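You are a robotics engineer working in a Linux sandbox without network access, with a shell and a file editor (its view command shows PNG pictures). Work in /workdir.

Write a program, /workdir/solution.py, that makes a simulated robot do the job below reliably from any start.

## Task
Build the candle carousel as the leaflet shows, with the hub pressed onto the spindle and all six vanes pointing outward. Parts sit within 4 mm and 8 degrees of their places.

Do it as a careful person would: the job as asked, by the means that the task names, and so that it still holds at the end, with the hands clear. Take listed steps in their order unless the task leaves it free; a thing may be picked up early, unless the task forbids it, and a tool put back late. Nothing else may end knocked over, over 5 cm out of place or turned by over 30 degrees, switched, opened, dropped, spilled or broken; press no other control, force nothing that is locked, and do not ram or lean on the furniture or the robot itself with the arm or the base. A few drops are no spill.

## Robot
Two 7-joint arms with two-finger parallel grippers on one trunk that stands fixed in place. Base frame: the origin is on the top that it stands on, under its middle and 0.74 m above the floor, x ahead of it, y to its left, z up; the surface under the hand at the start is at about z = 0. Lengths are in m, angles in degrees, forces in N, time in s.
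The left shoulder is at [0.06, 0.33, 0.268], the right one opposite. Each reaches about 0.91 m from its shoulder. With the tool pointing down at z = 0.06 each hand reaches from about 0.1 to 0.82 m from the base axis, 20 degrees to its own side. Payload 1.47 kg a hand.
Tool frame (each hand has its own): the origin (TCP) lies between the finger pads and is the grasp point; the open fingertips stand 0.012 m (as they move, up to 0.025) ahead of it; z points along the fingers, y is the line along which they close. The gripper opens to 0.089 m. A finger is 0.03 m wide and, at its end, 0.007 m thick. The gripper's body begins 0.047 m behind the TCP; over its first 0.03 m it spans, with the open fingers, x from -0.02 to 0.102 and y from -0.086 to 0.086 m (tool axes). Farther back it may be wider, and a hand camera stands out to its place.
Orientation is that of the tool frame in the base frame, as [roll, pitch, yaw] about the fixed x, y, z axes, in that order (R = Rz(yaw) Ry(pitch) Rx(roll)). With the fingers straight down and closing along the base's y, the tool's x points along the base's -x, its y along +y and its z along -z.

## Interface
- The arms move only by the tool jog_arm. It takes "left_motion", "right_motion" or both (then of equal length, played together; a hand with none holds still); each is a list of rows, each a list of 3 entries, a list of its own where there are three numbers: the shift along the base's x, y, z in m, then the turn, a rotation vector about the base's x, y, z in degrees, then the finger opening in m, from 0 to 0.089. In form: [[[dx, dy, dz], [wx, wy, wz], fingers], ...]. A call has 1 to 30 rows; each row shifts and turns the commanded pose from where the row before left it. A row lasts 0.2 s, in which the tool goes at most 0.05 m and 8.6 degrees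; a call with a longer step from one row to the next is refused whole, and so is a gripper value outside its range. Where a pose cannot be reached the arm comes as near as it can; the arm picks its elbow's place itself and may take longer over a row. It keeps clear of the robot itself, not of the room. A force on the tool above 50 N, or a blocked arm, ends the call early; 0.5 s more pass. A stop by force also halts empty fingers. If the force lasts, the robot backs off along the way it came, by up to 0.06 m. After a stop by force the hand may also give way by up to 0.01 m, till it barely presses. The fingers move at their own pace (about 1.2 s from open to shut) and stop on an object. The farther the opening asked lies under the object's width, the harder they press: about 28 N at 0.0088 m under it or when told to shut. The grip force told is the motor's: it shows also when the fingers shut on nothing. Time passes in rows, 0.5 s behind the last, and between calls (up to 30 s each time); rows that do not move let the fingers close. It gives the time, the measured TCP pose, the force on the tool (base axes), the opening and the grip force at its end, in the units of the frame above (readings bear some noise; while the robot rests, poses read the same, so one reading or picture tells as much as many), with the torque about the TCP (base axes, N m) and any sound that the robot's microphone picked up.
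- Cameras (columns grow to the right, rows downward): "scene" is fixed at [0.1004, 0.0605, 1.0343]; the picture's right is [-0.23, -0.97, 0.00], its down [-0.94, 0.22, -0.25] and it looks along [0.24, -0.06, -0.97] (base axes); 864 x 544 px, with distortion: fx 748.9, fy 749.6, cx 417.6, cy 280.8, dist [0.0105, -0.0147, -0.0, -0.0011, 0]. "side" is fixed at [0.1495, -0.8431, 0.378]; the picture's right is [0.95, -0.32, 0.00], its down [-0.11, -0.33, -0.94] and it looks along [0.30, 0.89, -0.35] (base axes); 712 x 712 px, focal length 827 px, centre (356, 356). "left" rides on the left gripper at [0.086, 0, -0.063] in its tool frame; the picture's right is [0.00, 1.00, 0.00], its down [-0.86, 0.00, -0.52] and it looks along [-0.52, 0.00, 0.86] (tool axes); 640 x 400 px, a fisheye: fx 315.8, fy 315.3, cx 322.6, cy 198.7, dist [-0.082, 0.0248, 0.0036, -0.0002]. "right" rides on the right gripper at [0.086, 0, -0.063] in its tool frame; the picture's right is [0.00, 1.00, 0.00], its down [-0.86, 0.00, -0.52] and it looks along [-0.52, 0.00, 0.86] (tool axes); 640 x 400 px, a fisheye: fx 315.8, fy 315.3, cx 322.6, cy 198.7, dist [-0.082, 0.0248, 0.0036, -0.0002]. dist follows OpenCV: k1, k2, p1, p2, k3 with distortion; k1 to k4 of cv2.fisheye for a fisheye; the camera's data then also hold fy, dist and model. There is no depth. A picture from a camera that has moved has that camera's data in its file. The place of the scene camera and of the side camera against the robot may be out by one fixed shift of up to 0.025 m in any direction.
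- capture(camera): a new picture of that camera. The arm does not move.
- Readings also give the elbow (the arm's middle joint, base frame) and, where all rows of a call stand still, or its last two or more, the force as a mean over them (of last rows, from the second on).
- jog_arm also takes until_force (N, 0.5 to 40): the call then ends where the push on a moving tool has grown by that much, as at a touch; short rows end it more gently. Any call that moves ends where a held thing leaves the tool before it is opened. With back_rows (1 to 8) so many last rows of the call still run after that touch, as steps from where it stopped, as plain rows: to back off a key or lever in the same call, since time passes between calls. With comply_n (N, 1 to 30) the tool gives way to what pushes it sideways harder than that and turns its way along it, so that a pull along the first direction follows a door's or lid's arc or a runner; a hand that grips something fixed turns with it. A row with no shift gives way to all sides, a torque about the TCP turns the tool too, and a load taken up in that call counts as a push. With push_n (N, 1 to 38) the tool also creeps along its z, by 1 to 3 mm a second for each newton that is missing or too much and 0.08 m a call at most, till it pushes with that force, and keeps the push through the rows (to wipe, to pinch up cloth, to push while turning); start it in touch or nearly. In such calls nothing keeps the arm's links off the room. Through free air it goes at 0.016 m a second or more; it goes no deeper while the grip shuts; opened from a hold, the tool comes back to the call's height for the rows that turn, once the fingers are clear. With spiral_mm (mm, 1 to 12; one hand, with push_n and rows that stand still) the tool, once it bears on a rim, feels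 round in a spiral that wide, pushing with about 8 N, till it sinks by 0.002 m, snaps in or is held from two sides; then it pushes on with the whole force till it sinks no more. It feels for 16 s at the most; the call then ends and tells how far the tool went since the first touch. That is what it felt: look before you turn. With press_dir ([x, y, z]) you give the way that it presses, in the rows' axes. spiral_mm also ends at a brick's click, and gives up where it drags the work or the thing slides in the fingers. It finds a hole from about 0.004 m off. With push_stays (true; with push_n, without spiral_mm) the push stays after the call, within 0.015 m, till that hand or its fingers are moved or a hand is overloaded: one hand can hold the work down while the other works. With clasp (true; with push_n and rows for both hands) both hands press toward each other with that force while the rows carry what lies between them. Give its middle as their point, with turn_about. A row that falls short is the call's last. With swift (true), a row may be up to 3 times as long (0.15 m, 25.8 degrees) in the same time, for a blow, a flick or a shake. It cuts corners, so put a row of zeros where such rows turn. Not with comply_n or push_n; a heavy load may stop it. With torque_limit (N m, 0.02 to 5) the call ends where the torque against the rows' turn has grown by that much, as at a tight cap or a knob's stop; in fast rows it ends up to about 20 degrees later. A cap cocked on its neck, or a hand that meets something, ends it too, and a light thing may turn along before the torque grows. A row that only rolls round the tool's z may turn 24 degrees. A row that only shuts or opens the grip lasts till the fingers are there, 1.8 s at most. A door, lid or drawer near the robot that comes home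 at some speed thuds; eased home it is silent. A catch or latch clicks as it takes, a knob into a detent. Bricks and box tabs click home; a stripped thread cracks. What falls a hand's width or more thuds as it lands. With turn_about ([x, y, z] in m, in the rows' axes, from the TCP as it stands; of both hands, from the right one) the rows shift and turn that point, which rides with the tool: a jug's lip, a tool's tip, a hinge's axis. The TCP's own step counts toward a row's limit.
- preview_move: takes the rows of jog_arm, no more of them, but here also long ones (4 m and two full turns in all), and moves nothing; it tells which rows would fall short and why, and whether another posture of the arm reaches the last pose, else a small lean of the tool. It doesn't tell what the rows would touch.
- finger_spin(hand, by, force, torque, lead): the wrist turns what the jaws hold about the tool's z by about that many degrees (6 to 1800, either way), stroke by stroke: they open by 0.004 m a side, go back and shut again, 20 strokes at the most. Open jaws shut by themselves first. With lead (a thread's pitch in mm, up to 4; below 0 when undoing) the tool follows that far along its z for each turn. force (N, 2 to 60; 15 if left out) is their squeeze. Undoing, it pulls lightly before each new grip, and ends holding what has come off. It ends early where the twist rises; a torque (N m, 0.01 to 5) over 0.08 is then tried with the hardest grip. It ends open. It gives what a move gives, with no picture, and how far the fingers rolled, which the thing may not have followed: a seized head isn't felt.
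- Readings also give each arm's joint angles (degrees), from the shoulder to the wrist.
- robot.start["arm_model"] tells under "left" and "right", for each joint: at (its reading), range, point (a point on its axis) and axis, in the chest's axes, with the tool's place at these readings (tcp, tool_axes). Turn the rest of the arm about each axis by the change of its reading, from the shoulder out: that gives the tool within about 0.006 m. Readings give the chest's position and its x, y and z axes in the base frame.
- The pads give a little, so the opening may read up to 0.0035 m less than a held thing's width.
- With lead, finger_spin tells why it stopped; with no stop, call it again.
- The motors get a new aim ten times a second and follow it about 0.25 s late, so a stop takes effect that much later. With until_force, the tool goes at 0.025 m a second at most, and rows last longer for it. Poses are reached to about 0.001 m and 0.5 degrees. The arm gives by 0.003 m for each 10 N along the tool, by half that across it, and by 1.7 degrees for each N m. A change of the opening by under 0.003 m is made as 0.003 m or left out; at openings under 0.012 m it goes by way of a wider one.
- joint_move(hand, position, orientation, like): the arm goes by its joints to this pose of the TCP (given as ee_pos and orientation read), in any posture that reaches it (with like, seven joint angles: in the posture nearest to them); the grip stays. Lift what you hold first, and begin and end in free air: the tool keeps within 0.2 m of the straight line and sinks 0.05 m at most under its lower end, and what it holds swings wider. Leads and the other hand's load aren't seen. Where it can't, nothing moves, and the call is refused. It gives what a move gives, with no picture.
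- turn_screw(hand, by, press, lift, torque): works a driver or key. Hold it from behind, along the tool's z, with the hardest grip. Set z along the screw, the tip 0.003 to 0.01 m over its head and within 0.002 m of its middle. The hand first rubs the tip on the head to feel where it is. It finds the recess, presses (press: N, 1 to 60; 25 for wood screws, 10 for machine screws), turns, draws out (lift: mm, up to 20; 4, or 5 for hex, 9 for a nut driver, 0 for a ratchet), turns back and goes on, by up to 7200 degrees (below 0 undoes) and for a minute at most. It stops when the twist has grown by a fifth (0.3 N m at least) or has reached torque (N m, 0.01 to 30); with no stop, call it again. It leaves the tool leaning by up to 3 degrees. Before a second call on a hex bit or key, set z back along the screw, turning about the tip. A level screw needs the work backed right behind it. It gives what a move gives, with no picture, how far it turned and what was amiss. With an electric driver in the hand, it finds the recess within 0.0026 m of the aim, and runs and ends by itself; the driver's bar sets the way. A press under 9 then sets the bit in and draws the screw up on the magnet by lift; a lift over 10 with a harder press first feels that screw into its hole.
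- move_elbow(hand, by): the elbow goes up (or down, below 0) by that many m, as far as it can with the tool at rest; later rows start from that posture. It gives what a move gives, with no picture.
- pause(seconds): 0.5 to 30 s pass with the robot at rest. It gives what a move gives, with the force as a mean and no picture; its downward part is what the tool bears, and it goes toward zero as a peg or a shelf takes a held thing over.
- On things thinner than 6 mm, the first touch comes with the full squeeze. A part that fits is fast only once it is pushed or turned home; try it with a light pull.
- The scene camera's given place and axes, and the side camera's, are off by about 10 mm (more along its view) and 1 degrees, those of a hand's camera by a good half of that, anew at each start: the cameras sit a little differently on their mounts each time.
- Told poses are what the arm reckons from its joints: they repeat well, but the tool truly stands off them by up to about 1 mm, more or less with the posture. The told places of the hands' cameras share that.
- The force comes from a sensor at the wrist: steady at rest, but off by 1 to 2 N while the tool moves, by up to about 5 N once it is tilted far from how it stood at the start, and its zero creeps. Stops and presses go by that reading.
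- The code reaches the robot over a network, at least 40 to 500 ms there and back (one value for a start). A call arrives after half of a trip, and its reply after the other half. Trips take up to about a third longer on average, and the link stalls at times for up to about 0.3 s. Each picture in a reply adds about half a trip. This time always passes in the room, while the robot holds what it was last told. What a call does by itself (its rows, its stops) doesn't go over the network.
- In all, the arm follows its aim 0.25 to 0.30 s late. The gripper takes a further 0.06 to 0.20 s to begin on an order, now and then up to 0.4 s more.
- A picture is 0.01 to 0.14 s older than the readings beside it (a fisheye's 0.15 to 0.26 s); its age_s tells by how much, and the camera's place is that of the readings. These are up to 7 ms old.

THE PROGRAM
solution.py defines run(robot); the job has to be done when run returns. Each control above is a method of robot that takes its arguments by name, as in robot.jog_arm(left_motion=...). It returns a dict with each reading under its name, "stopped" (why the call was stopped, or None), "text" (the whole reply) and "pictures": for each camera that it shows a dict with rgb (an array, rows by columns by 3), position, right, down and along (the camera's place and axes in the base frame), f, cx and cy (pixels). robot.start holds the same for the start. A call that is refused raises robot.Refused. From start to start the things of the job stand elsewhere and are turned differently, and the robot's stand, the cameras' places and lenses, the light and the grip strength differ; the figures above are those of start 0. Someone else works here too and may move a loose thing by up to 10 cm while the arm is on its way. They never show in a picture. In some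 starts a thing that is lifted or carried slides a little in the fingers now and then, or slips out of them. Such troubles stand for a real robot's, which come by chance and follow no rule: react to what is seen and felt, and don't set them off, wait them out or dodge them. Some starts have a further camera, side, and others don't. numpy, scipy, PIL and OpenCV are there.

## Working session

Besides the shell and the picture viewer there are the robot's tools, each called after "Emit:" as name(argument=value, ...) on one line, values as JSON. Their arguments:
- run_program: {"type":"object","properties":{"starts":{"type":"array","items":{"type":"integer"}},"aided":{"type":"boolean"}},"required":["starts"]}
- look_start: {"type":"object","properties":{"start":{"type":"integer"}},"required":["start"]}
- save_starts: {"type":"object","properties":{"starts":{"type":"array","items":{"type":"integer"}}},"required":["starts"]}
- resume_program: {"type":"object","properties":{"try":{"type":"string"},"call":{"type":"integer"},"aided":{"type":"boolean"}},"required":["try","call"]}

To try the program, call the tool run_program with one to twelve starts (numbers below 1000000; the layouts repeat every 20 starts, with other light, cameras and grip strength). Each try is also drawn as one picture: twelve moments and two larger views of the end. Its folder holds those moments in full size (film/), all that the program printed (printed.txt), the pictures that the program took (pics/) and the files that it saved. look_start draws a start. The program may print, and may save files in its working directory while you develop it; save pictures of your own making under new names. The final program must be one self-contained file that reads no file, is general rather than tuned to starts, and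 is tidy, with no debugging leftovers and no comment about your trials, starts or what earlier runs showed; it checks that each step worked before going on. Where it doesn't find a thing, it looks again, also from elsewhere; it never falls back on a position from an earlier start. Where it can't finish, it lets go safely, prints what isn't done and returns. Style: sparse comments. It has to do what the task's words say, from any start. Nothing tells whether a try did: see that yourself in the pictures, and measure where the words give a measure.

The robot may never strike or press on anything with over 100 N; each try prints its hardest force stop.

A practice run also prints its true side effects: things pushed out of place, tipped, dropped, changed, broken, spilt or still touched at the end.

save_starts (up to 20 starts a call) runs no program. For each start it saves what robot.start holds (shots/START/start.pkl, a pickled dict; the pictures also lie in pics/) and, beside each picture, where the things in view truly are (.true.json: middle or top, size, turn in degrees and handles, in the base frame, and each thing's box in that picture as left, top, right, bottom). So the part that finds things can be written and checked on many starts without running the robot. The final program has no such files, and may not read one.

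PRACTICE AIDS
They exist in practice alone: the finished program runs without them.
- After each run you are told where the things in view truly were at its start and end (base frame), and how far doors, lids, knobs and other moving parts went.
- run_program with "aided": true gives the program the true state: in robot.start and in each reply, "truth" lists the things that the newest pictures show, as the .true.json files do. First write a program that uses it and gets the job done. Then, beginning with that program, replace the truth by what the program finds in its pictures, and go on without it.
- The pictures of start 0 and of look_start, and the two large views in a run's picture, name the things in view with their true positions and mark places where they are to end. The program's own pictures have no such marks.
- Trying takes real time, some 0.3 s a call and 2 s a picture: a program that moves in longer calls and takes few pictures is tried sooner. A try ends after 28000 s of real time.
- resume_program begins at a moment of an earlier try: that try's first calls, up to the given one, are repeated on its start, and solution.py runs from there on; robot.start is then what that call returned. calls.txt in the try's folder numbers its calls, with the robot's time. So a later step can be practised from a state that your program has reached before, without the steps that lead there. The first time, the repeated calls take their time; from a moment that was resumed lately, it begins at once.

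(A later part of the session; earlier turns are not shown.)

```bash
cd /workdir; cat src/e_world.py; sed -n 1,250p src/f_job.py
```

```text
# ---------------------------------------------------------------- what is on the table

TABLE = (0.09, -0.46), (0.53, 0.46)
# The trunk, the arms' columns and the far side of the table, where the leaflet stands.
KEEP_OUT = np.vstack([balls([[x, 0, z] for z in range(0, 700, 40) for x in (0, 15)], 58),
                      balls([[60, y, z] for z in range(0, 330, 50) for y in (-330, 330)], 75),
                      balls([[585 + z / 2, y, z] for z in range(0, 250, 40) for y in range(-200, 201, 40)], 45)])


class Thing:
    """A part, at a pose in the frame of the part that carries it or else in the base frame."""

    def __init__(self, kind):
        self.kind, self.local, self.rest, self.seat, self.lost = kind, frame(), frame(), None, True

    @property
    def support(self):
        return self.seat and self.seat.support

    @property
    def known(self):
        return not self.lost and (not self.support or self.support.known)

    def lay(self, pose, seat=None):
        """Notes that the part rests at this pose, loose or on a seat."""
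        self.seat, self.lost = seat, False
        self.put(pose)
        self.rest = self.local

    def lose(self):
        self.lay(self.pose)
        self.lost = True

    @property
    def pose(self):
        return self.support.pose @ self.local if self.support else self.local

    def put(self, pose):
        self.local = inverse(self.support.pose) @ pose if self.support else pose

    def settled(self):
        """The pose at which the part would rest in its present place."""
        axes = turn(swing(self.local[:3, :3] @ self.rest[2, :3], Z)) @ self.local[:3, :3]
        local = frame([*self.local[:2, 3], self.rest[2, 3]], axes)
        return self.support.pose @ local if self.support else local

    def room(self, pose=None):
        T = self.pose if pose is None else pose
        return np.column_stack([apply(T, self.kind.room[:, :3]), self.kind.room[:, 3]])


def gap_between(a, b):
    """The least distance between two sets of balls."""
    return float((np.linalg.norm(a[:, None, :3] - b[None, :, :3], axis=2) - a[:, 3:] - b[:, 3]).min())


def overlap(eye, a, b):
    """The share of the balls a that another ball lies before or behind, seen from the eye."""
    (ua, ra), (ub, rb) = ((unit(s[:, :3] - eye), s[:, 3] / np.linalg.norm(s[:, :3] - eye, axis=1)) for s in (a, b))
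    return float(np.mean((np.linalg.norm(ua[:, None] - ub, axis=2) < ra[:, None] + rb).any(axis=1)))


def clearance(tool, boxes, obstacles):
    """The least distance of the hand's boxes from a set of balls."""
    points = apply(inverse(tool), obstacles[:, :3])
    outside = np.maximum(boxes[:, None, 0] - points, points - boxes[:, None, 1]).clip(0)
    return float((np.linalg.norm(outside, axis=2) - obstacles[:, 3]).min())


def lowest(tool, boxes):
    """The height of the lowest corner of the hand's boxes."""
    return float((boxes * tool[2, :3]).min(axis=1).sum(axis=1).min() + tool[2, 3])


def match(kind, pose, shots, spread, others=(), reaches=(6, 4, 2.5, 2)):
    """Fits a standing part near a pose; the others' solids may hide it."""
    back = inverse(pose)
    fit = Fit([(shot, lambda x, shot=shot: shot.view @ shifted(pose, x), kind.outline,
                kind.solids + placed(shot.fingers + list(others), back)) for shot in shots], spread, reaches=reaches)
    fit.pose = shifted(pose, fit.x)
    return fit


def match_held(kind, grip, shot, others):
    """Fits a part between the fingers: where it was in the tool's frame, unless it has clearly slid from there."""
    view, down = shot.view @ shot.tool, -shot.tool[2, :3] * [1, 0, 1]
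    pivot = frame(axes=turn(swing(Z, down)))

    def slid(x):
        return pivot @ nudge(x) @ pivot.T @ grip

    def solids(x):
        return kind.solids + placed(shot.fingers + others, inverse(shot.tool @ slid(x)))

    def attempt(x, spread):
        fit = Fit([(shot, lambda x: view @ slid(x), kind.outline, solids(x))], spread, x)
        fit.pose = slid(fit.x)
        return fit

    best = firm = attempt(np.zeros(6), (0.6, 0.15, 0.6, 0.25, 0.4, 0.3))
    eye = inverse(view @ grip)[:3, 3]
    rows = kind.outline(eye)
    rows = rows[~hidden(eye, rows[:, :3], solids(np.zeros(6)))]
    for side, pitch, share in kind.slides:
        slides = np.array([[x, 0, z, 0, a, 0] for x in np.arange(-2, 3) * 1.3 * side for z in range(-16, 21, 2)
                           for a in np.arange(-6, 7) * 0.4 * pitch if side > 1 or x == a == 0], float)
        starts = [best.x, *slides[likeliest(shot, rows, [view @ slid(x) for x in slides], 3)]]
        fit = max((attempt(x, (side, 0.15, 8, 0.25, pitch, 0.3)) for x in starts), key=lambda fit: fit.count - fit.faults)
        if fit.count >= best.count and fit.faults <= best.faults - 2.5 - share * len(best.good):
            best = fit
    best.slid = best is not firm
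    return best


def told_mount(shots):
    """Where the robot takes the camera to sit on the tool, apart from a steady offset of the arm's readings."""
    rows = np.vstack([np.hstack([shot.reading[:3, :3], np.eye(3)]) for shot in shots] + [0.3 * np.eye(6)[3:]])
    places = np.r_[np.concatenate([shot.told[:3, 3] - shot.reading[:3, 3] for shot in shots]), np.zeros(3)]
    axes = Rotation.from_matrix([shot.reading[:3, :3].T @ shot.told[:3, :3] for shot in shots]).mean().as_matrix()
    return frame(np.linalg.lstsq(rows, places, rcond=None)[0][:3], axes)


def finger_view(shot):
    rows = finger_outline(shot.gap)
    return shot, lambda x: inverse(MOUNT @ nudge(x)) @ frame(np.array(x[-3:]) * MM + X * 0.4 * MM), lambda eye: rows, []


def fix_by_fingers(shot):
    """How the camera sits on its mount, roughly, from where it sees the fingers."""
    across, along = np.arange(-13.5, 13.6, 1.5), np.arange(-32, 33, 4)
    shifts = np.array([[x, y, z, 0, 0, 0, 0, 0, 0] for z in along for x in across for y in across])
    best = likeliest(shot, finger_outline(shot.gap), [frame(-x[:3] * MM) @ inverse(MOUNT) for x in shifts], 4)
    fits = [Fit([finger_view(shot)], [10, 10, 20, 0.3, 0.3, 0.3, 0, 0, 0], shifts[i], (4, 3, 2, 2)) for i in best]
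    return max(fits, key=lambda fit: fit.count)


def fix_by_base(shots, base, rough):
    """How the camera sits on its mount, from the fingers and the carousel's base seen from several sides."""
    views = [(shot, lambda x, shot=shot: inverse(shot.tool @ MOUNT @ nudge(x)) @ shifted(base, x[6:12]), Base.outline,
              Base.solids + placed(shot.fingers, inverse(base))) for shot in shots]
    spread = [10, 10, 20, 0.7, 0.7, 0.7, 5, 5, 0.2, 0.05, 0.05, 3, 0.2, 0.05, 0.2]
    return Fit(views + [finger_view(shot) for shot in shots], spread, np.r_[rough[:6], np.zeros(9)], (8, 6, 4, 2.5, 2, 2))


# ---------------------------------------------------------------- moving about and looking

RACKS, TALLEST = 32 * MM, 255 * MM
COUNTS = {Base: 1, Spindle: 1, Vane: 6, Hub: 1, Bridge: 1, Taper: 4, Pillar: 2}
OVERVIEW = [(0.3, 0.0, 260, 15), (0.28, 0.2, 190, 22), (0.33, 0.3, 100, 25), (0.35, 0.25, 35, 22)]


class Seat:
    def __init__(self, kind, support, at, yaw=0):
        self.kind, self.support, self.place = kind, support, frame(np.array(at) * MM) @ spin(yaw)

    @property
    def pose(self):
        return self.support.pose @ self.place

    def nearest(self, pose):
        """The seated pose that is turned most like the given one."""
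        yaw = heading((inverse(self.pose) @ pose)[:3, 0])
        return self.pose @ spin(yaw if self.kind.notch < 180 else yaw - wrap(yaw, self.kind.notch))

    def bears(self, pose):
        miss = offset(self.nearest(pose), pose)
        return np.linalg.norm(miss[:3]) < 8 and miss[2] < 3.5 and np.linalg.norm(miss[3:]) < 7


class Bench:
    """The two arms and what is known of the parts on the table."""

    def __init__(self, robot):
        self.robot = robot
        self.arms = [Arm(robot, 'left'), Arm(robot, 'right')]
        self.things = [Thing(kind) for kind, count in COUNTS.items() for _ in range(count)]
        self.base, self.spindle, self.hub = (self.all(kind)[0] for kind in (Base, Spindle, Hub))
        self.failures = []

    def all(self, kind):
        return [thing for thing in self.things if thing.kind is kind]

    def known(self, *without):
        return [thing for thing in self.things if thing.known and thing not in without]

    def lost(self, kind=None):
        return [thing for thing in self.things if thing.lost and kind in (None, thing.kind)]

    def obstacles(self, *without):
        return np.vstack([KEEP_OUT] + [thing.room() for thing in self.known(*without)])

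    def solids(self, *without):
        return [solid for thing in self.known(*without) for solid in placed(thing.kind.solids, thing.pose)]

    def cost(self, arm, tool, gap, obstacles):
        """How tight and how awkward a pose is, and whether one like it has failed before."""
        boxes = hand_boxes(gap)
        room = min(clearance(raised(tool, h), boxes, obstacles) for h in (0, 0.02, 0.04, 0.06))
        strain = max(arm.strain(tool), arm.strain(raised(tool, 0.06)))
        failed = sum(other is arm and np.abs(offset(T, tool)).max() < 25 for other, T in self.failures)
        return strain ** 2 + 5 * max(0, strain - 0.8) + max(0, 1 - room / 0.025) ** 2 + 300 * max(0, 0.006 - room) + 0.6 * failed

    def route(self, arm, lead, goal, gap, load=None, grip=None):
        """Key poses of the lowest free way that the arm can follow, from the end of the lead to over the goal."""
        obstacles, boxes, start = self.obstacles(load), hand_boxes(gap), lead[-1]
        floor, previews = TALLEST if self.base.lost else RACKS, 0

        def room(T):
            least = min(clearance(T, boxes, obstacles), lowest(T, boxes) - floor)
            if load:
                held = load.room(T @ grip)
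                least = min(least, gap_between(held, obstacles), (held[:, 2] - held[:, 3]).min() - floor)
            return least

        for margin in (14 * MM, 6 * MM):
            for height in np.arange(min(start[2, 3], goal[2, 3]), 0.49, 0.015):
                A, B = (raised(T, max(0, height - T[2, 3])) for T in (start, goal))
                if min(room(A), room(B)) < margin:
                    continue
                middle = [0.36, (A[1, 3] + B[1, 3]) / 2, max(A[2, 3], B[2, 3])]
                for keys in ([A, B], [A, frame(A[:3, 3], B[:3, :3]), B], [A, frame(B[:3, 3], A[:3, :3]), B],
                             [A, frame(middle, A[:3, :3]), frame(middle, B[:3, :3]), B]):
                    ease = max(1.3, arm.strain(A), arm.strain(B)) + 0.01
                    if previews < 8 and all(room(T) > margin and arm.strain(T) < ease
                                            for P, Q in zip(keys, keys[1:]) for T in arm.between(P, Q, 0.012)):
                        previews += 1
                        if arm.reaches(lead + keys + [goal]):
                            return lead + keys
        raise Trouble(f'the {arm.side} arm has no free way')

    def travel(self, arm, goal, down=True):
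        keys = self.route(arm, [arm.aimed], goal, max(arm.gap, arm.opening), arm.load, arm.grip)
        arm.play(arm.path(keys + [goal] * down) or [arm.aimed])

    def park(self, arm):
        if apart(arm.pose, arm.home) > 0.02:
            self.travel(arm, arm.home)
        arm.lift_elbow()

    def use(self, arm):
        """Gets the other arm out of the way, and eases this one if its elbow has wandered far."""
        for other in self.arms:
            if other is not arm or abs(arm.joints[2]) > 75:
                self.park(other)

    def overview(self, arm, places=OVERVIEW):
        self.use(arm)
        arm.opening, shots = 89, []
        for x, y, yaw, slope in places:
            self.travel(arm, viewpoint(np.array([x, y * arm.sign, 0]), 0.42, yaw * arm.sign, slope))
            shots.append(arm.look())
        return shots

    def views(self, arm, target, distance, slope, headings):
        """Pictures of a place, each taken along a heading or as near to it as is easy."""
        obstacles, poses, shots = self.obstacles(), [], []
        for yaw in headings:
            ways = [(a, viewpoint(target, distance, yaw * arm.sign + a, slope)) for a in range(-60, 61, 15)]
            poses.append(min(ways, key=lambda way: self.cost(arm, way[1], arm.opening, obstacles) + (way[0] / 50) ** 2)[1])
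        for T in sorted(poses, key=arm.twist, reverse=arm.twist(arm.pose) > 180):
            try:
                self.travel(arm, T)
            except Trouble:
                self.failures.append((arm, T))
                raise
            shots.append(arm.look())
        return shots

    def calibrate(self, arm, shots):
        """Finds how the arm's camera sits on the hand, and corrects the pictures by it."""
        def adopt(x):
            arm.fix = nudge(x)
            for shot in shots:
                shot.correct(arm.told_mount, arm.fix)

        arm.told_mount = told_mount(shots)
        adopt(np.zeros(6))
        rough = max((fix_by_fingers(shot) for shot in shots[:2]), key=lambda fit: fit.count)
        dbg('fingers', rough, offset(MOUNT, arm.told_mount))  #dev
        adopt(rough.x)
        score, base = search(shots, Base, Base.rests[0], Base.turns, *TABLE, count=1, cell=3 * MM)[0]
        if score < 0.35:
            raise Trouble('the base is not in sight')
        close = []
        for yaw, slope, opening in ((20, 30, 89), (130, 12, 45), (240, 30, 24)):
            arm.opening = opening
            arm.go(viewpoint(base[:3, 3] + Z * 0.02, 0.22, yaw * arm.sign, slope), 0.045)
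            close.append(arm.look())
        arm.opening = 89
        arm.go(raised(arm.pose, arm.home[2, 3] - arm.pose[2, 3]), 0.045)
        base = match(Base, base, close[:1], Base.spread, reaches=(10, 6, 4, 2)).pose
        fit = fix_by_base(close + shots[:1], base, rough.x)
        dbg('calibration', fit, score)  #dev
        if fit.score < 0.7:
            raise Trouble('the pictures of the base do not agree')
        adopt(fit.x)
        arm.calibrated = True

    def fit(self, thing, shots, spread=None):
        others = self.solids(thing, *(arm.load for arm in self.arms))
        others += [solid for arm in self.arms if arm.load for solid in placed(arm.load.kind.solids, arm.pose @ arm.grip)]
        if thing.seat:
            others += placed(thing.kind.plugs, thing.pose)
        elif lean(thing.pose) < 30:
            others += placed(thing.kind.rack, thing.settled())
        shots = sorted(shots, key=lambda shot: apart(shot.pose, thing.pose))[:4]
        return match(thing.kind, thing.settled(), shots, spread or thing.kind.spread, others)

    def confirm(self, thing, shots, spread=None):
        """Measures a part anew, or notes that it is no longer where it was."""
        fit = self.fit(thing, shots, spread)
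        dbg(thing.kind.name, fit, true_error(thing.kind, fit.pose))  #dev
        if fit.score < (0.3 if thing is self.base or thing.seat else 0.45):
            thing.lose()
        else:
            thing.put(fit.pose)
        return not thing.lost

    def recheck(self, thing, shots, spread=None):
        if not self.confirm(thing, shots, spread):
            raise Trouble(f'the {thing.kind.name} is not where it was')

    def survey(self, shots, kinds=COUNTS, area=TABLE):
        """Searches the pictures for the parts whose places are not known."""
        for kind in filter(self.lost, kinds):
            found, probe = [], Thing(kind)
            for rest in kind.rests:
                for score, pose in search(shots, kind, rest, kind.turns, *area, COUNTS[kind] + 4, kind.cell * MM):
                    probe.lay(pose)
                    if gap_between(probe.room(), self.obstacles()) > -8 * MM:
                        fit = self.fit(probe, shots)
                        found.append((fit.score + score, fit.score, pose, fit.pose))
            for total, score, rest, pose in sorted(found, key=lambda entry: -entry[0]):
                if score > 0.5 and total > 0.9 and self.lost(kind) and gap_between(probe.room(pose), self.obstacles()) > -6 * MM:
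                    thing = self.lost(kind)[0]
                    if kind is Base and pose[:3, 0] @ thing.pose[:3, 0] < 0:
                        pose = pose @ spin(180)
                    thing.lay(rest)
                    thing.put(pose)
                    dbg(f'found {kind.name} {total:.2f} {score:.2f}', thing.pose, true_error(kind, pose))  #dev


# ---------------------------------------------------------------- the job

ASIDE = [(0, 0), (0, 0), (1.2, 0), (-1.2, 0), (0, 1), (0, -1), (2.4, 0), (-2.4, 0), (0, 0)]
SIGHTING = {Bridge: (0.15, 0.15, 0.1, 0.02, 0.02, 0.1), Hub: (0.15, 0.15, 0.1, 0.02, 0.02, 0.1), Vane: (3, 3, 1, 0.7, 0.7, 8)}
SEATED = {Pillar: (0.3, 0.3, 0.4, 2, 2, 0), Spindle: (0.3, 0.3, 0.4, 2, 2, 0), Taper: (0.5, 0.5, 2, 2, 2, 0),
          Bridge: (1, 1, 2, 1, 1, 1), Hub: (1, 1, 2, 1, 1, 6), Vane: (1, 1, 2, 3, 3, 3)}
MISHAPS = 14


def centred(grip, hold):
    """The pose that a part takes in the tool's frame once the fingers have squared it up."""
    x = offset(frame(), grip @ hold)
    return nudge(x * [1, 0, 1, 0, 1, 0]) @ inverse(hold)


class Job(Bench):
    def __init__(self, robot):
        super().__init__(robot)
        self.presses, self.snapped = 0, False
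        self.seats = ([Seat(Pillar, self.base, (x, 0, 7)) for x in (-62, 62)]
                      + [Seat(Spindle, self.base, (0, 0, 6)), Seat(Bridge, self.base, (0, 0, 166))]
                      + [Seat(Taper, self.base, (*cup, 22)) for cup in Base.cups] + [Seat(Hub, self.base, (0, 0, 203))]
                      + [Seat(Vane, self.hub, level(a) * Hub.socket + Z * Hub.top, a) for a in range(0, 360, 60)])

    def occupant(self, seat):
        return next((thing for thing in self.things if thing.seat is seat), None)

    def empty(self):
        return [seat for seat in self.seats if not self.occupant(seat)]

    def locked(self, thing):
        """Whether a part that was put on later holds this one in its place."""
        cover = {Pillar: Bridge, Spindle: Bridge, Bridge: Hub}.get(thing.kind)
        return bool(self.all(cover)[0].seat) if cover else thing is self.hub and self.snapped

    def due(self):
        """The empty seats of the leaflet's next step."""
        empty = self.empty()
        return [seat for seat in empty if seat.kind is empty[0].kind]

    # ------------------------------------------------------------ planning

    def options(self, thing, seat):
        """Ways to bring a part to a seat: cost, arm, hold in the part's frame, the part's turn on the seat."""
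        kind, turns = thing.kind, np.arange(0, 360, thing.kind.notch)
        if kind is Hub:
            # The right hand cannot turn to point straight away from its shoulder, so that way goes between two sockets.
            turns = turns + heading(seat.pose[:3, 3] - self.arms[1].shoulder) + 30 - heading(seat.pose[:3, 0])
        obstacles, around = self.obstacles(thing), self.obstacles(thing, seat.support, *[self.spindle] * (kind is Hub))
        for arm in self.arms:
```

```bash
cd /workdir; sed -n 251,610p src/f_job.py
```

```text
            for rank, hold in enumerate(kind.holds):
                picks = [(self.cost(arm, tool, kind.opening, obstacles) + 0.4 * overlap((tool @ MOUNT)[:3, 3], thing.room(), obstacles),
                          arm.twist(tool), a) for a in range(0, 360, kind.symmetry) for tool in [thing.pose @ spin(a) @ hold]]
                places = [(self.cost(arm, tool, kind.opening, around), arm.twist(tool), b)
                          for b in turns for tool in [seat.pose @ spin(b) @ hold]]
                cost, a, b = min((first + second + abs(before - after) / 1500, a, b)
                                 for first, before, a in picks for second, after, b in places)
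                yield cost + 0.15 * rank + 0.15 * (apart(arm.pose, arm.home) < 0.02), thing, seat, arm, spin(a) @ hold, spin(b - a)

    def choose(self, seats):
        kind, support = seats[0].kind, seats[0].support
        free = [thing for thing in self.known() if thing.kind is kind and not thing.seat]
        if not free:
            raise Trouble(f'a {kind.name} is missing')
        pairs = [(0, thing, seat) for thing in free for seat in seats]
        if kind is Vane:
            # The wheel will overhang the nearest vanes, so they go first, to another side. A one-sided wheel tips the frame.
            stock = frame(np.mean([thing.pose[:3, 3] for thing in free], axis=0))
            free = sorted(free, key=lambda thing: apart(thing.pose, support.pose))[:2]
            seats = sorted(seats, key=lambda seat: apart(seat.pose, stock))
            weight = -sum(seat.place[:3, 0] for seat in seats)
            pairs = [(1.5 * i + 1.0 * (j < 2 and len(seats) > 4) + 4 * max(0, np.linalg.norm(weight + seat.place[:3, 0]) - 1), thing, seat)
                     for i, thing in enumerate(free) for j, seat in enumerate(seats)]
        return min(((cost + extra, *rest) for extra, thing, seat in pairs for cost, *rest in self.options(thing, seat)),
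                   key=lambda option: option[0])

    def plan(self, seats):
        """The best way of the next step that the arm can follow from end to end."""
        for _ in range(6):
            cost, thing, seat, arm, hold, turned = self.choose(seats)
            pick, place = thing.pose @ hold, seat.pose @ turned @ hold
            dbg(f'plan {thing.kind.name} {arm.side} cost {cost:.2f}', pick, place)  #dev
            if cost > 8:
                break
            self.use(arm)
            try:
                lead = self.route(arm, [arm.aimed], pick, thing.kind.opening) + [pick]
                self.route(arm, lead, place, thing.kind.width, thing, inverse(hold))
                return thing, seat, arm, hold, turned
            except Trouble:
                self.failures += [(arm, pick), (arm, place)]
        raise Trouble(f'no hand can bring the {thing.kind.name} to its place')

    # ------------------------------------------------------------ handling

    def grasp(self, arm, thing, hold):
        kind = thing.kind
        arm.opening, over = kind.opening, raised(thing.pose @ hold, 0.055)
        # A first look from one side gives the depth that the look along the fingers cannot.
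        obstacles = self.obstacles(thing)
        sides = [(a, frame(over[:3, 3], turn(Z * a) @ over[:3, :3])) for a in range(-56, 57, 14) if 0 < arm.twist(over) + arm.sign * a < 360]
        self.travel(arm, min(sides, key=lambda side: self.cost(arm, side[1], kind.opening, obstacles) - abs(side[0]) / 50)[1])
        first = arm.look()
        self.recheck(thing, [first])
        arm.go(raised(thing.pose @ hold, 0.04))
        if arm.feel(thing.pose @ hold, 8, 5 * MM):
            raise Trouble(f'the fingers met something on their way to the {kind.name}')
        self.recheck(thing, [first, arm.look()])
        if apart(arm.pose, thing.pose @ hold) > 1.5 * MM:
            arm.go(thing.pose @ hold)
        arm.open(kind.squeeze)
        if not arm.grips(kind):
            raise Trouble(f'the fingers missed the {kind.name}')

    def take(self, arm, thing, hold):
        self.grasp(arm, thing, hold)
        arm.load = thing
        arm.grip = arm.taken = centred(inverse(arm.pose) @ thing.pose, hold)
        arm.go(raised(arm.aimed, 0.03), 0.01)

    def sight(self, arm, seat=None):
        """Measures the held part and what it goes onto in one picture."""
        kind, shot = arm.load.kind, arm.look()
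        fit = match_held(kind, arm.taken, shot, self.solids(arm.load))
        dbg(('slid ' if fit.slid else 'held ') + kind.name, fit, true_error(kind, shot.tool @ fit.pose))  #dev
        if not arm.grips(kind):
            raise Trouble(f'the {kind.name} has left the fingers')
        arm.grip = fit.pose
        if fit.slid:
            arm.taken = fit.pose
        if seat:
            self.recheck(seat.support, [shot], SIGHTING.get(kind))

    def insert(self, arm, seat, goal, rim, floor=0):
        """Lowers the held part past a rim to a floor, both in mm over its seat, and tries a little aside after a miss."""
        kind = arm.load.kind
        force, clear = 4 if kind is Taper or floor else 10, True

        def height():
            return (arm.pose[2, 3] - goal()[2, 3]) / MM

        for along, across in ASIDE:
            yaw = split(goal())[1]
            aim = frame((level(yaw) * along + level(yaw + 90) * across) * MM) @ goal()
            if clear:
                for over in (5, 2):
                    arm.go(raised(aim, (rim + over) * MM))
            else:
                aim = raised(arm.aimed, -height() * MM)
            arm.feel(raised(aim, (floor or -kind.slack) * MM), force * (1 if clear else 1.5))
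            dbg(f'inserted {kind.name} {along} {across}', offset(goal(), arm.pose), arm.force, true_error(kind, arm.pose @ arm.grip))  #dev
            if height() > floor + 3:
                self.sight(arm, seat)
            if height() < floor + (2 if clear else 3):
                return True
            clear = not clear or height() > rim - 4
            if clear:
                arm.go(raised(arm.aimed, max(2, rim + 3 - height()) * MM), 0.01)
        return False

    def approach(self, arm, seat, goal):
        """Brings the held part over its goal, which shifts with what the pictures show."""
        hover = (arm.load.kind.depth + 18) * MM
        self.travel(arm, raised(goal(), hover), down=False)
        for _ in range(4):
            self.sight(arm, seat)
            over = raised(goal(), arm.pose[2, 3] - goal()[2, 3])
            if apart(arm.pose, over) < 5 * MM and apart(over, goal()) < hover + 0.04:
                break
            arm.play(arm.between(arm.aimed, over) + [over] + arm.between(over, raised(goal(), hover), 0.02))

    def bring(self, arm, seat, turned):
        kind = seat.kind

        def goal():
            return seat.pose @ turned @ inverse(arm.grip)

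        def on_spindle():
            return frame((apply(self.spindle.pose, Z * 0.22) - apply(self.base.pose, Z * 0.226)) * [1, 1, 0]) @ goal()

        self.approach(arm, seat, goal)
        stages = {Bridge: [(on_spindle, kind.depth, 45), (goal, 18)], Hub: [(on_spindle, kind.depth)]}.get(kind, [(goal, kind.depth)])
        if not all(self.insert(arm, seat, *stage) for stage in stages):
            raise Trouble(f'the {kind.name} did not go in')

    def release(self, arm):
        opening, arm.load = arm.load.kind.opening, None
        arm.open(opening)
        arm.go(raised(arm.aimed, 0.055), 0.015)

    def put_back(self, arm):
        thing = arm.load

        def goal():
            return thing.settled() @ inverse(arm.grip)

        self.approach(arm, None, goal)
        if not self.insert(arm, None, goal, 5 if thing.kind in (Bridge, Hub) else 24):
            arm.feel(goal(), 3)
        self.release(arm)

    def sits(self, thing, shots, least):
        fit = self.fit(thing, shots, SEATED[thing.kind])
        dbg(f'seated {thing.kind.name}', fit, offset(thing.seat.nearest(fit.pose), fit.pose), true_error(thing.kind, fit.pose))  #dev
        if fit.score < least or not thing.seat.bears(fit.pose):
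            return False
        if thing.kind in (Pillar, Spindle, Hub):
            thing.put(fit.pose)
        return True

    def check_seated(self, thing, shots, least=0.5):
        if not self.sits(thing, shots, least):
            raise Trouble(f'the {thing.kind.name} does not seem to sit right')

    def mount(self, seats):
        """Takes a part and puts it on one of the seats."""
        thing, seat, arm, hold, turned = self.plan(seats)
        kind, tried = thing.kind, thing.pose @ hold
        if kind in (Bridge, Hub):
            self.inspect(arm)
        try:
            self.take(arm, thing, hold)
            tried, arm.heard = seat.pose @ turned @ hold, ''
            self.bring(arm, seat, turned)
        except Trouble:
            self.failures.append((arm, tried))
            raise
        pose = arm.pose @ arm.grip
        thing.lay(seat.nearest(pose), seat)
        if kind is Hub:
            thing.put(pose)
            self.snapped = 'snap' in arm.heard
        self.release(arm)
        self.check_seated(thing, [arm.look()])

    def inspect(self, arm):
        """Measures the base and the tall parts that stand in it."""
        arm.opening = 70
        shots = self.views(arm, apply(self.base.pose, Z * 0.19), 0.18, 42, (100, 190))
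        self.recheck(self.base, shots)
        for thing in self.known():
            if thing.seat and thing.kind in (Pillar, Spindle):
                thing.local = thing.rest
                self.check_seated(thing, shots, 0.33)

    def press(self):
        """Pushes the hub home by its cap, and keeps the tool on the spindle's axis while the arm gives."""
        def tool(yaw):
            return tool_at(apply(self.hub.pose, Z * (Hub.top + fingertip(17) + 2) * MM), yaw)

        obstacles = self.obstacles(self.hub, self.spindle)
        arm, yaw = min(((arm, split(arm.pose)[1] + a) for arm in self.arms for a in range(0, 360, 30)),
                       key=lambda way: self.cost(way[0], tool(way[1]), 36, obstacles) + np.linalg.norm(offset(way[0].pose, tool(way[1]))) / 200)
        self.use(arm)
        arm.opening, arm.heard = 36, ''
        self.travel(arm, raised(tool(yaw), 0.025))
        self.check_seated(self.hub, [arm.look()])
        arm.feel(tool(yaw), 4, 3 * MM)
        arm.open(0)
        start, axis = arm.aimed, arm.pose[:3, 3]
        self.presses += 1
        for _ in range(22):
            self.snapped = 'snap' in arm.heard
            if self.snapped or arm.force[2] > 42:
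                break
            arm.play([frame((axis - arm.pose[:3, 3]) * [1, 1, 0] - Z * 2 * MM) @ arm.aimed])
            dbg('press', true_error(Hub, self.hub.pose))  #dev
        arm.go(start, 4 * MM)
        arm.open(36)
        arm.go(raised(arm.aimed, 0.035), 0.015)
        self.check_seated(self.hub, [arm.look()])
        self.hub.rest = self.hub.local

    # ------------------------------------------------------------ the whole job

    def free_hands(self):
        for arm in self.arms:
            if arm.load:
                arm.wait(2)
                if arm.grips(arm.load.kind):
                    self.put_back(arm)
                else:
                    arm.load.lost, arm.load = True, None
            if arm.opening < 20:
                arm.open(arm.gap + 16)
            if arm.pose[2, 3] < 0.33:
                arm.go(raised(arm.aimed, arm.home[2, 3] - arm.pose[2, 3]), 0.02)

    def review(self):
        """Looks at the carousel from all round and notes which seats hold their parts."""
        shots = []
        for arm in sorted(self.arms, key=lambda arm: apart(arm.pose, arm.home), reverse=True):
            self.use(arm)
            arm.opening = 89
            shots += self.views(arm, apply(self.base.pose, Z * 0.13), 0.29, 42, (45, 225))
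        self.recheck(self.base, shots)
        for seat in self.seats:
            if seat.kind is Hub and (self.hub.seat or self.hub.lost):
                self.find_wheel(seat, shots)
            thing = self.occupant(seat) or next(iter(self.lost(seat.kind)), None)
            if thing and (seat.support is self.base or seat.support.seat):
                least = 0.33 if thing.seat else 0.45
                if not thing.seat:
                    thing.lay(seat.pose, seat)
                if not self.sits(thing, shots, least) and not self.locked(thing):
                    thing.lose()

    def sway(self):
        """How far the pillars' lean carries the hub off the base's axis."""
        tops = [apply(thing.pose, Z * 0.215) - apply(thing.seat.pose, Z * 0.215) for thing in self.all(Pillar) if thing.seat]
        return sum(tops, np.zeros(3)) / 2 * [1, 1, 0]

    def find_wheel(self, seat, shots):
        """Finds how far the hub has turned, and leaves open which of its sockets hold the vanes."""
        poses = [frame(self.sway()) @ seat.nearest(self.hub.pose) @ spin(a) for a in range(-30, 30, 2)]
        scores = resemblance(shots, Hub, poses)
        for socket in self.seats[-6:]:
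            scores += np.maximum(resemblance(shots, Vane, [T @ socket.place for T in poses]) - 0.3, 0)
            if self.occupant(socket):
                self.occupant(socket).lose()
        dbg('wheel', np.argmax(scores) * 2 - 30, self.sway() / MM, scores)  #dev
        self.hub.lay(poses[np.argmax(scores)], seat)

    def straighten(self):
        """Brings the frame upright by one of the vanes."""
        thing, arm, hold = min(((thing, arm, hold) for thing in self.all(Vane) for arm in self.arms for hold in Vane.holds),
                               key=lambda way: self.cost(way[1], way[0].pose @ way[2], Vane.opening, self.obstacles(way[0], self.hub)))
        self.use(arm)
        self.grasp(arm, thing, hold)
        arm.go(frame(-self.sway()) @ arm.aimed, 1.5 * MM)
        arm.open(Vane.opening)
        arm.go(raised(arm.aimed, 0.055), 0.015)

    def take_stock(self):
        """Looks the table over from both sides and finds the parts that are not where they were."""
        shots = []
        for arm in sorted(self.arms, key=lambda arm: apart(arm.pose, arm.home), reverse=True):
            seen = self.overview(arm)
            if not arm.calibrated:
                self.calibrate(arm, seen)
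            shots += seen
        for thing in self.known():
            if not thing.seat:
                self.confirm(thing, shots)
        self.survey(shots)
        if self.base.known and (self.lost() or len(self.empty()) < len(self.seats)):
            self.review()
        if self.lost():
            raise Trouble(f'a {self.lost()[0].kind.name} is not in sight')

    def step(self):
        """Does what is next; true once the carousel is seen to be whole."""
        if self.hub.seat and not self.snapped and self.presses < 3:
            self.press()
        elif self.due():
            if self.due()[0].kind is Hub:
                self.review()
            self.mount(self.due())
        else:
            self.review()
            if self.lost():
                raise Trouble(f'a {self.lost()[0].kind.name} is not on its seat')
            if np.linalg.norm(self.sway()) > 2.8 * MM:
                self.straighten()
                raise Trouble('the frame was leaning')
            return True
        checkpoint(self)  #dev
        return False

    def build(self):
        unsure = True
        unsure = not RESUME  #dev
        for mishaps in range(MISHAPS):
            try:
                if unsure:
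                    self.free_hands()
                    self.take_stock()
                    checkpoint(self)  #dev
                while not self.step():
                    pass
                return True
            except (Trouble, self.robot.Refused) as trouble:
                print(f'Setback: {trouble}')
                unsure = True
                halt(mishaps + 1)  #dev
        return False

    def withdraw(self):
        """Puts down what the hands hold and takes them clear, as far as that can be done."""
        for action in (self.free_hands, self.free_hands, *(lambda arm=arm: self.park(arm) for arm in self.arms)):
            try:
                action()
            except (Trouble, self.robot.Refused) as trouble:
                print(f'Setback: {trouble}')


def run(robot):
    job = Job(robot)
    RESUME and restore(job, RESUME)  #dev
    whole = job.build()
    job.withdraw()
    undone = [f'a {seat.kind.name} is not in its place' for seat in job.empty()]
    undone += ['the hub was not heard to snap home'] * (not job.snapped) + ['the last check was not passed'] * (not whole)
    print('Not done: ' + '; '.join(undone) if undone else 'The carousel is built.')
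```

```bash
cd /workdir; cat dev/shim.py dev/kit.py dev/t20.py build.py tr.sh ov.py; cat dev/exp2.py | head -60
```

```text
# ================= development only =================
import os, pickle, time, traceback
np.set_printoptions(precision=2, suppress=True, linewidth=220)
_S = dict(n=0, pic=0, fit=0, t=0.0, log=[], truth={})


def _p(T):
    return f'{T[:3, 3] / MM} yaw {heading(T[:3, 0]):.1f} lean {swing(Z, T[:3, 2] * np.sign(T[2, 2]))[:2]}'


class Logged:
    def __init__(self, robot):
        self.robot, self.start, self.Refused = robot, robot.start, robot.Refused
        Logged.last = self
        _S['log'].append(('start', {}, self.strip(robot.start)))

    def strip(self, r):
        for t in r.get('truth') or []:
            _S['truth'].setdefault(t['name'], {})
        if r.get('truth'):
            _S['last_truth'] = r['truth']
        r = dict(r)
        r['pictures'] = {k: dict(v, rgb=cv2.imencode('.png', v['rgb'], [cv2.IMWRITE_PNG_COMPRESSION, 1])[1]) for k, v in (r.get('pictures') or {}).items()}
        return r

    def __getattr__(self, name):
        def call(**kw):
            r = getattr(self.robot, name)(**kw)
            _S['n'] += 1
            _S['log'].append((name, kw, self.strip(r)))
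            side = 'left' if 'left_motion' in kw or kw.get('hand') == 'left' else 'right'
            if name == 'capture':
                _S['pic'] += 1
                print(f"  #{_S['n']} capture {kw['camera']}")
            elif name == 'pause':
                pass
            elif name == 'preview_move':
                'fall short' in r['text'] and print(f"  #{_S['n']} preview {r['text'][:200]}")
            else:
                rows = kw.get(side + '_motion', [])
                opts = {k: v for k, v in kw.items() if 'motion' not in k}
                extra = [l for l in r['text'].split('\n') if not l.startswith(('left_', 'right_', 'time', 'chest')) and 'joints allow' not in l]
                print(f"  #{_S['n']} t{r['time']:.0f} {name[:3]} {side[0]} {len(rows)}r {opts or ''} p{np.array(r[side + '_ee_pos']) / MM} o{np.array(r[side + '_orientation'])}"
                      f" F{np.array(r[side + '_wrist_force'])} gap {r[side + '_finger_gap'] / MM:.1f}/{r[side + '_grasp_force']:.0f} q{np.round(r[side + '_joint angles']).astype(int)} e{r[side + '_elbow'][2]:.2f} {' '.join(extra)[:400]}")
            return r
        return call


def overlay(fit, tag):
    ims = []
    for (shot, place, shape, solids), (pts, found, normal, trust) in zip(fit.views, fit.marks):
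        if not len(pts):
            continue
        at = shot.project(apply(place(fit.x), pts))
        lo = np.clip(at.min(0) - 25, 0, None).astype(int); hi = np.minimum(at.max(0) + 25, [640, 400]).astype(int)
        k = min(6.0, 640 / max(hi[0] - lo[0], 1), 560 / max(hi[1] - lo[1], 1))
        im = cv2.resize(np.clip(shot.rgb[lo[1]:hi[1], lo[0]:hi[0]] * 1.25, 0, 255).astype(np.uint8), None, fx=k, fy=k, interpolation=cv2.INTER_CUBIC)
        miss = np.sum((at - found) * normal, axis=1)
        for a, m, t in zip(at, miss, trust):
            c = (0, 255, 0) if abs(m) < 1 and t > 0.3 else (255, 0, 0) if t > 0.3 else (60, 120, 255)
            cv2.circle(im, tuple(np.round(((a - lo + 0.5) * k - 0.5) * 16).astype(int)), 22, c, -1, cv2.LINE_AA, 4)
        ims.append(im)
    if ims:
        h = max(i.shape[0] for i in ims)
        im = np.hstack([np.pad(i, ((0, h - i.shape[0]), (0, 4), (0, 0))) for i in ims[-4:]])
        os.makedirs('fits', exist_ok=True)
        cv2.imwrite(f"fits/{_S['n']:03d}_{tag}.jpg", im[..., ::-1], [cv2.IMWRITE_JPEG_QUALITY, 88])


def dbg(tag, fit=None, *more):
    if isinstance(fit, Fit):
        print(f'    {tag}: score {fit.score:.2f} n {fit.count} x {fit.x}', _p(fit.pose) if hasattr(fit, 'pose') and not tag.startswith(('held', 'slid')) else '', *more)
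        overlay(fit, tag.replace(' ', '_'))
    else:
        print('    ' + tag, *[_p(m) if isinstance(m, np.ndarray) and m.shape == (4, 4) else m for m in ((fit,) + more if fit is not None else more)])


NAMES = dict(base='carousel base', pillar='pillar', taper='beeswax taper', spindle='tree spindle', bridge='top bridge', hub='vane hub', vane='vane')
MIDDLE = dict(base=(0, 0, 20), pillar=(0, 0, 88.5), taper=(0, 0, 40), spindle=(0, 0, 110), bridge=(0, 0, 6), hub=(0, 0, 20.5), vane=(46, 0, 0.4))


def true_error(kind, pose):
    if not _S.get('last_truth'):
        return ''
    c = apply(pose, np.array(MIDDLE[kind.name]) * MM)
    t = min((t for t in _S['last_truth'] if t['name'] == NAMES[kind.name]), key=lambda t: np.linalg.norm(c - t['centre']))
    return f"TRUE{np.round((c - t['centre']) / MM, 1)} yaw {t['yaw']} tilt {t['tilt']}"


def checkpoint(job):
    job.robot.pause(seconds=0.5)
    arms = [{k: v for k, v in a.__dict__.items() if k not in ('robot', 'load')} for a in job.arms]
    things = [dict(t.__dict__, kind=None, seat=job.seats.index(t.seat) if t.seat else None) for t in job.things]
    pickle.dump((things, arms, (job.presses, job.snapped)), open(f"state_{_S['n']}.pkl", 'wb'))
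    print(f"CHECKPOINT {_S['n']}")


def restore(job, path):
    things, arms, more = pickle.load(open(path, 'rb'))
    job.presses, job.snapped = more or (0, False)
    for t, d in zip(job.things, things):
        t.__dict__.update(d, kind=t.kind, seat=None if d['seat'] is None else job.seats[d['seat']])
    for a, d in zip(job.arms, arms):
        a.__dict__.update({k: v for k, v in d.items() if k != 'home'})
    _S['n'] = int(path.split('_')[-1][:-4])


def halt(mishaps):
    if mishaps >= int(STOP or 99):
        raise RuntimeError('dev stop')


_run = run
import builtins
_out = []


def print(*a):
    text = ' '.join(str(x) for x in a)
    _out.append(text)
    if REPLAY or not text.startswith(('  ', 'CHECK')):
        builtins.print(text)


def run(robot):
    t0 = time.time(); c0 = time.process_time()
    try:
        _run(Logged(robot))
    except Exception:
        print(traceback.format_exc().strip().split('\n')[-1]); _out.append(traceback.format_exc())
        if not REPLAY:
            lg = Logged.last
            lg.pause(seconds=1.5); lg.capture(camera='scene'); lg.capture(camera='left'); lg.capture(camera='right')
    finally:
        if not REPLAY:
            pickle.dump(_S['log'], open('log.pkl', 'wb'))
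            open('trace.txt', 'w').write('\n'.join(_out) + '\n')
        print(f"calls {_S['n']} pics {_S['pic']} wall {time.time() - t0:.0f} cpu {time.process_time() - c0:.0f}")
import sys, pickle, os, glob, cv2, numpy as np
sys.path.insert(0,'/workdir'); sys.path.insert(0,'/workdir/dev')
from replay import *
np.set_printoptions(precision=2, suppress=True, linewidth=200)
class Run:
    def __init__(s, g, run, first=0):
        s.g=g; s.run=run; s.first=first; s.log=pickle.load(open(f'/workdir/runs/{run}/log.pkl','rb'))
        st=sorted(glob.glob(f'/workdir/runs/{run}/state_*.pkl'))
        s.fix=dict(zip(('left','right'),[(a.get('told_mount',g['MOUNT']),a['fix']) for a in pickle.load(open(st[0],'rb'))[1]]))
    def reply(s,n): return s.log[n-s.first][2]
    def shot(s,n):
        name,kw,r=s.log[n-s.first]; side=kw['camera']; k=n-s.first
        while side+'_finger_gap' not in s.log[k][2]: k-=1
        sh=s.g['Shot'](unpack(r)['pictures'][side], None, s.log[k][2][side+'_finger_gap']*1000); sh.correct(*s.fix[side]); sh.raw=unpack(r)['pictures'][side]['rgb']; return sh
    def truth(s,n,name=None):
        return [t for t in s.reply(n).get('truth') or [] if name in (None,t['name'])]
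def crop(shot, pts, k=6, pad=25):
    at=shot.project(pts); lo=np.clip(at.min(0)-pad,0,None).astype(int); hi=np.minimum(at.max(0)+pad,[640,400]).astype(int)
    im=cv2.resize(shot.raw[lo[1]:hi[1],lo[0]:hi[0]],None,fx=k,fy=k,interpolation=cv2.INTER_CUBIC).copy()
    return im, lambda p: (shot.project(p)-lo+0.5)*k-0.5
def save(ims,name='s'):
    h=max(i.shape[0] for i in ims)
    cv2.imwrite(f'/workdir/v/{name}.png',np.hstack([np.pad(i,((0,h-i.shape[0]),(0,4),(0,0))) for i in ims])[...,::-1])
"""In-hand fits against the truth: python3 t20.py kind"""
from kit import *
g=env(True); K={k.name:k for k in g['COUNTS']}
cases=[c for f in ('held_a.pkl','held_b.pkl') for c in pickle.load(open(f,'rb')) if c[2] in sys.argv[1].split(',')]
R=None; stats=[]; prev=None
for run,n,kn,grip,others,tool,pose,gap in cases:
    if R is None or R.run!=run: R=Run(g,run)
    if prev and prev[0]==run and n-prev[1]<8 and kn=='vane': grip=prev[2]
    prev=run,n,grip
    sh=R.shot(n); kind=K[kn]; tr=R.truth(n,g['NAMES'][kn])
    def err(pose):
        T=sh.tool@pose; c=g['apply'](T,np.array(g['MIDDLE'][kn])*.001); t=min(tr,key=lambda t:np.linalg.norm(c-t['centre']))
        return (c-t['centre'])*1000@T[:3,:3], g['lean'](T), t['tilt']
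    f=g['match_held'](kind,grip,sh,others); e,l,t=err(f.pose); e0,l0,_=err(grip)
    hold=g['swing'](-grip[:3,2],g['Z'])[1]
    stats.append([*np.abs(e),abs(l-t),*np.abs(e0),abs(l0-t)])
    if f.slid or np.abs(e0).max()>2 or f.score<0.6 or abs(l-t)>2.5: print(run[-3:],n,kn,f'hold {hold:.0f}','SLID' if f.slid else 'firm',f.x[[0,2,4]],f'{f.count}/{f.faults}','err',np.round(e,1),f'lean {l:.0f} true {t}','was',np.round(e0,1),f'{l0:.0f}')
stats=np.array(stats); print(len(stats),'rms',np.sqrt((stats**2).mean(0)),'max',stats.max(0))
"""python3 build.py [final] [NAME=value ...]: joins src/ into solution.py; lines ending in #dev are for development only."""
import glob, re, sys
def source(final=False, **flags):
    text = ''.join(open(f).read() for f in sorted(glob.glob('/workdir/src/*.py')))
    if final:
        return ''.join(l for l in text.splitlines(True) if not l.rstrip().endswith('#dev'))
    flags = dict(dict(RESUME=None, STOP=None, REPLAY=False), **flags)
    return text + open('/workdir/dev/shim.py').read() + ''.join(f'{k} = {v!r}\n' for k, v in flags.items())
if __name__ == '__main__':
    flags = dict(a.split('=') for a in sys.argv[1:] if '=' in a)
    text = source('final' in sys.argv, **flags)
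    compile(text, 'solution.py', 'exec')
    open('/workdir/solution.py', 'w').write(text)
    print(len(text.splitlines()), 'lines')
#!/bin/bash
# tr.sh run [pattern]: compact trace
grep -v capture /workdir/runs/$1/trace.txt | sed -E 's/ q\[[^]]*\]//; s/ +/ /g; s/until_force/uf/; s/stopped in row ([0-9]+) \([a-z]+ hand\): the force on the tool changed.*/FELT row \1/; s/\[ /[/g' | grep -E "${2:-.}" | cut -c1-${W:-200}
import sys,glob,cv2,numpy as np
from PIL import Image
run=sys.argv[1]; H=int(sys.argv[2]); fs=[f for p in sys.argv[3:] for f in sorted(glob.glob(f'/workdir/runs/{run}/fits/{p}*.jpg' if run!='.' else f'/workdir/dev/fits/{p}*.jpg'))]
rows=[[]]; w=0
for f in fs:
    im=cv2.imread(f); k=H/im.shape[0]; k=min(k,1500/im.shape[1]); im=cv2.resize(im,None,fx=k,fy=k,interpolation=cv2.INTER_AREA); im=np.pad(im,((0,max(0,H-im.shape[0])),(0,3),(0,0)))[:H]
    cv2.putText(im,f.split('/')[-1][:-4],(3,14),0,0.5,(255,255,255),1)
    if w+im.shape[1]>1510 and rows[-1]: rows.append([]); w=0
    rows[-1].append(im); w+=im.shape[1]
rows=[np.hstack(r) for r in rows]; W=max(r.shape[1] for r in rows)
cv2.imwrite('/workdir/v/s.png',np.vstack([np.pad(r,((0,3),(0,W-r.shape[1]),(0,0))) for r in rows]))
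def _run(robot):
    import builtins
    P = builtins.print
    job = Job(robot); left, right = job.arms
    for arm in job.arms:
        arm.go(raised(arm.pose, 0.36 - arm.pose[2, 3]))
    left.go(left.home)
    for x, y, yaw, slope in ((0.3, 0.0, 260, 15), (0.33, 0.3, 100, 25), (0.35, 0.25, 35, 22), (0.32, 0, 200, 22)):
        right.go(viewpoint(np.array([x, -y, 0]), 0.42, -yaw, slope), 0.045)
    right.go(right.home)
    def preview(arm, keys):
        poses = [keys[0]]
        for A, B in zip(keys, keys[1:]): poses += arm.between(A, B)[::-3][::-1]
        rows = [[(B[:3, 3] - A[:3, 3]).tolist(), turn_of(B[:3, :3] @ A[:3, :3].T).tolist(), 0.04] for A, B in zip(poses, poses[1:])]
        t = time.time(); r = robot.robot.preview_move(**{arm.side + '_motion': rows}); P(len(rows), round(time.time() - t, 1), list(r.keys()), r['stopped'], r['text'][:700])
    pick = tool_at([0.218, 0.23, 0.026], 26.5 - 180); place = tool_at([0.317, 0.025, 0.19], 93 - 180)
    keys = lambda: [right.aimed, raised(pick, 0.26), pick, raised(pick, 0.26), raised(place, 0.08), place]
    def q(r): P(np.round(r['right_joint angles']), r['right_elbow'], r['right_ee_pos'], r['time'], [l for l in r['text'].split('\n') if not l.startswith(('left_', 'right_', 'time', 'chest'))])
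    q(robot.pause(seconds=0.5))
    preview(right, keys())
    r = robot.move_elbow(hand='right', by=0.3); q(r); right.read(r)
    preview(right, keys())
    for T in keys()[1:2] + [raised(pick, 0.12)]:
        right.go(T); q(robot.pause(seconds=0.5))
    right.go(raised(pick, 0.33)); right.go(right.home); q(robot.pause(seconds=0.5))
    T = right.reading
    r = robot.joint_move(hand='right', position=T[:3, 3].tolist(), orientation=Rotation.from_matrix(T[:3, :3]).as_euler('xyz', degrees=True).tolist(), like=[-24, 0, 0, 110, 0, 80, 0]); q(r)
    preview(right, [right.aimed, tool_at([0.3, 0.6, 0.3], -150)])
```

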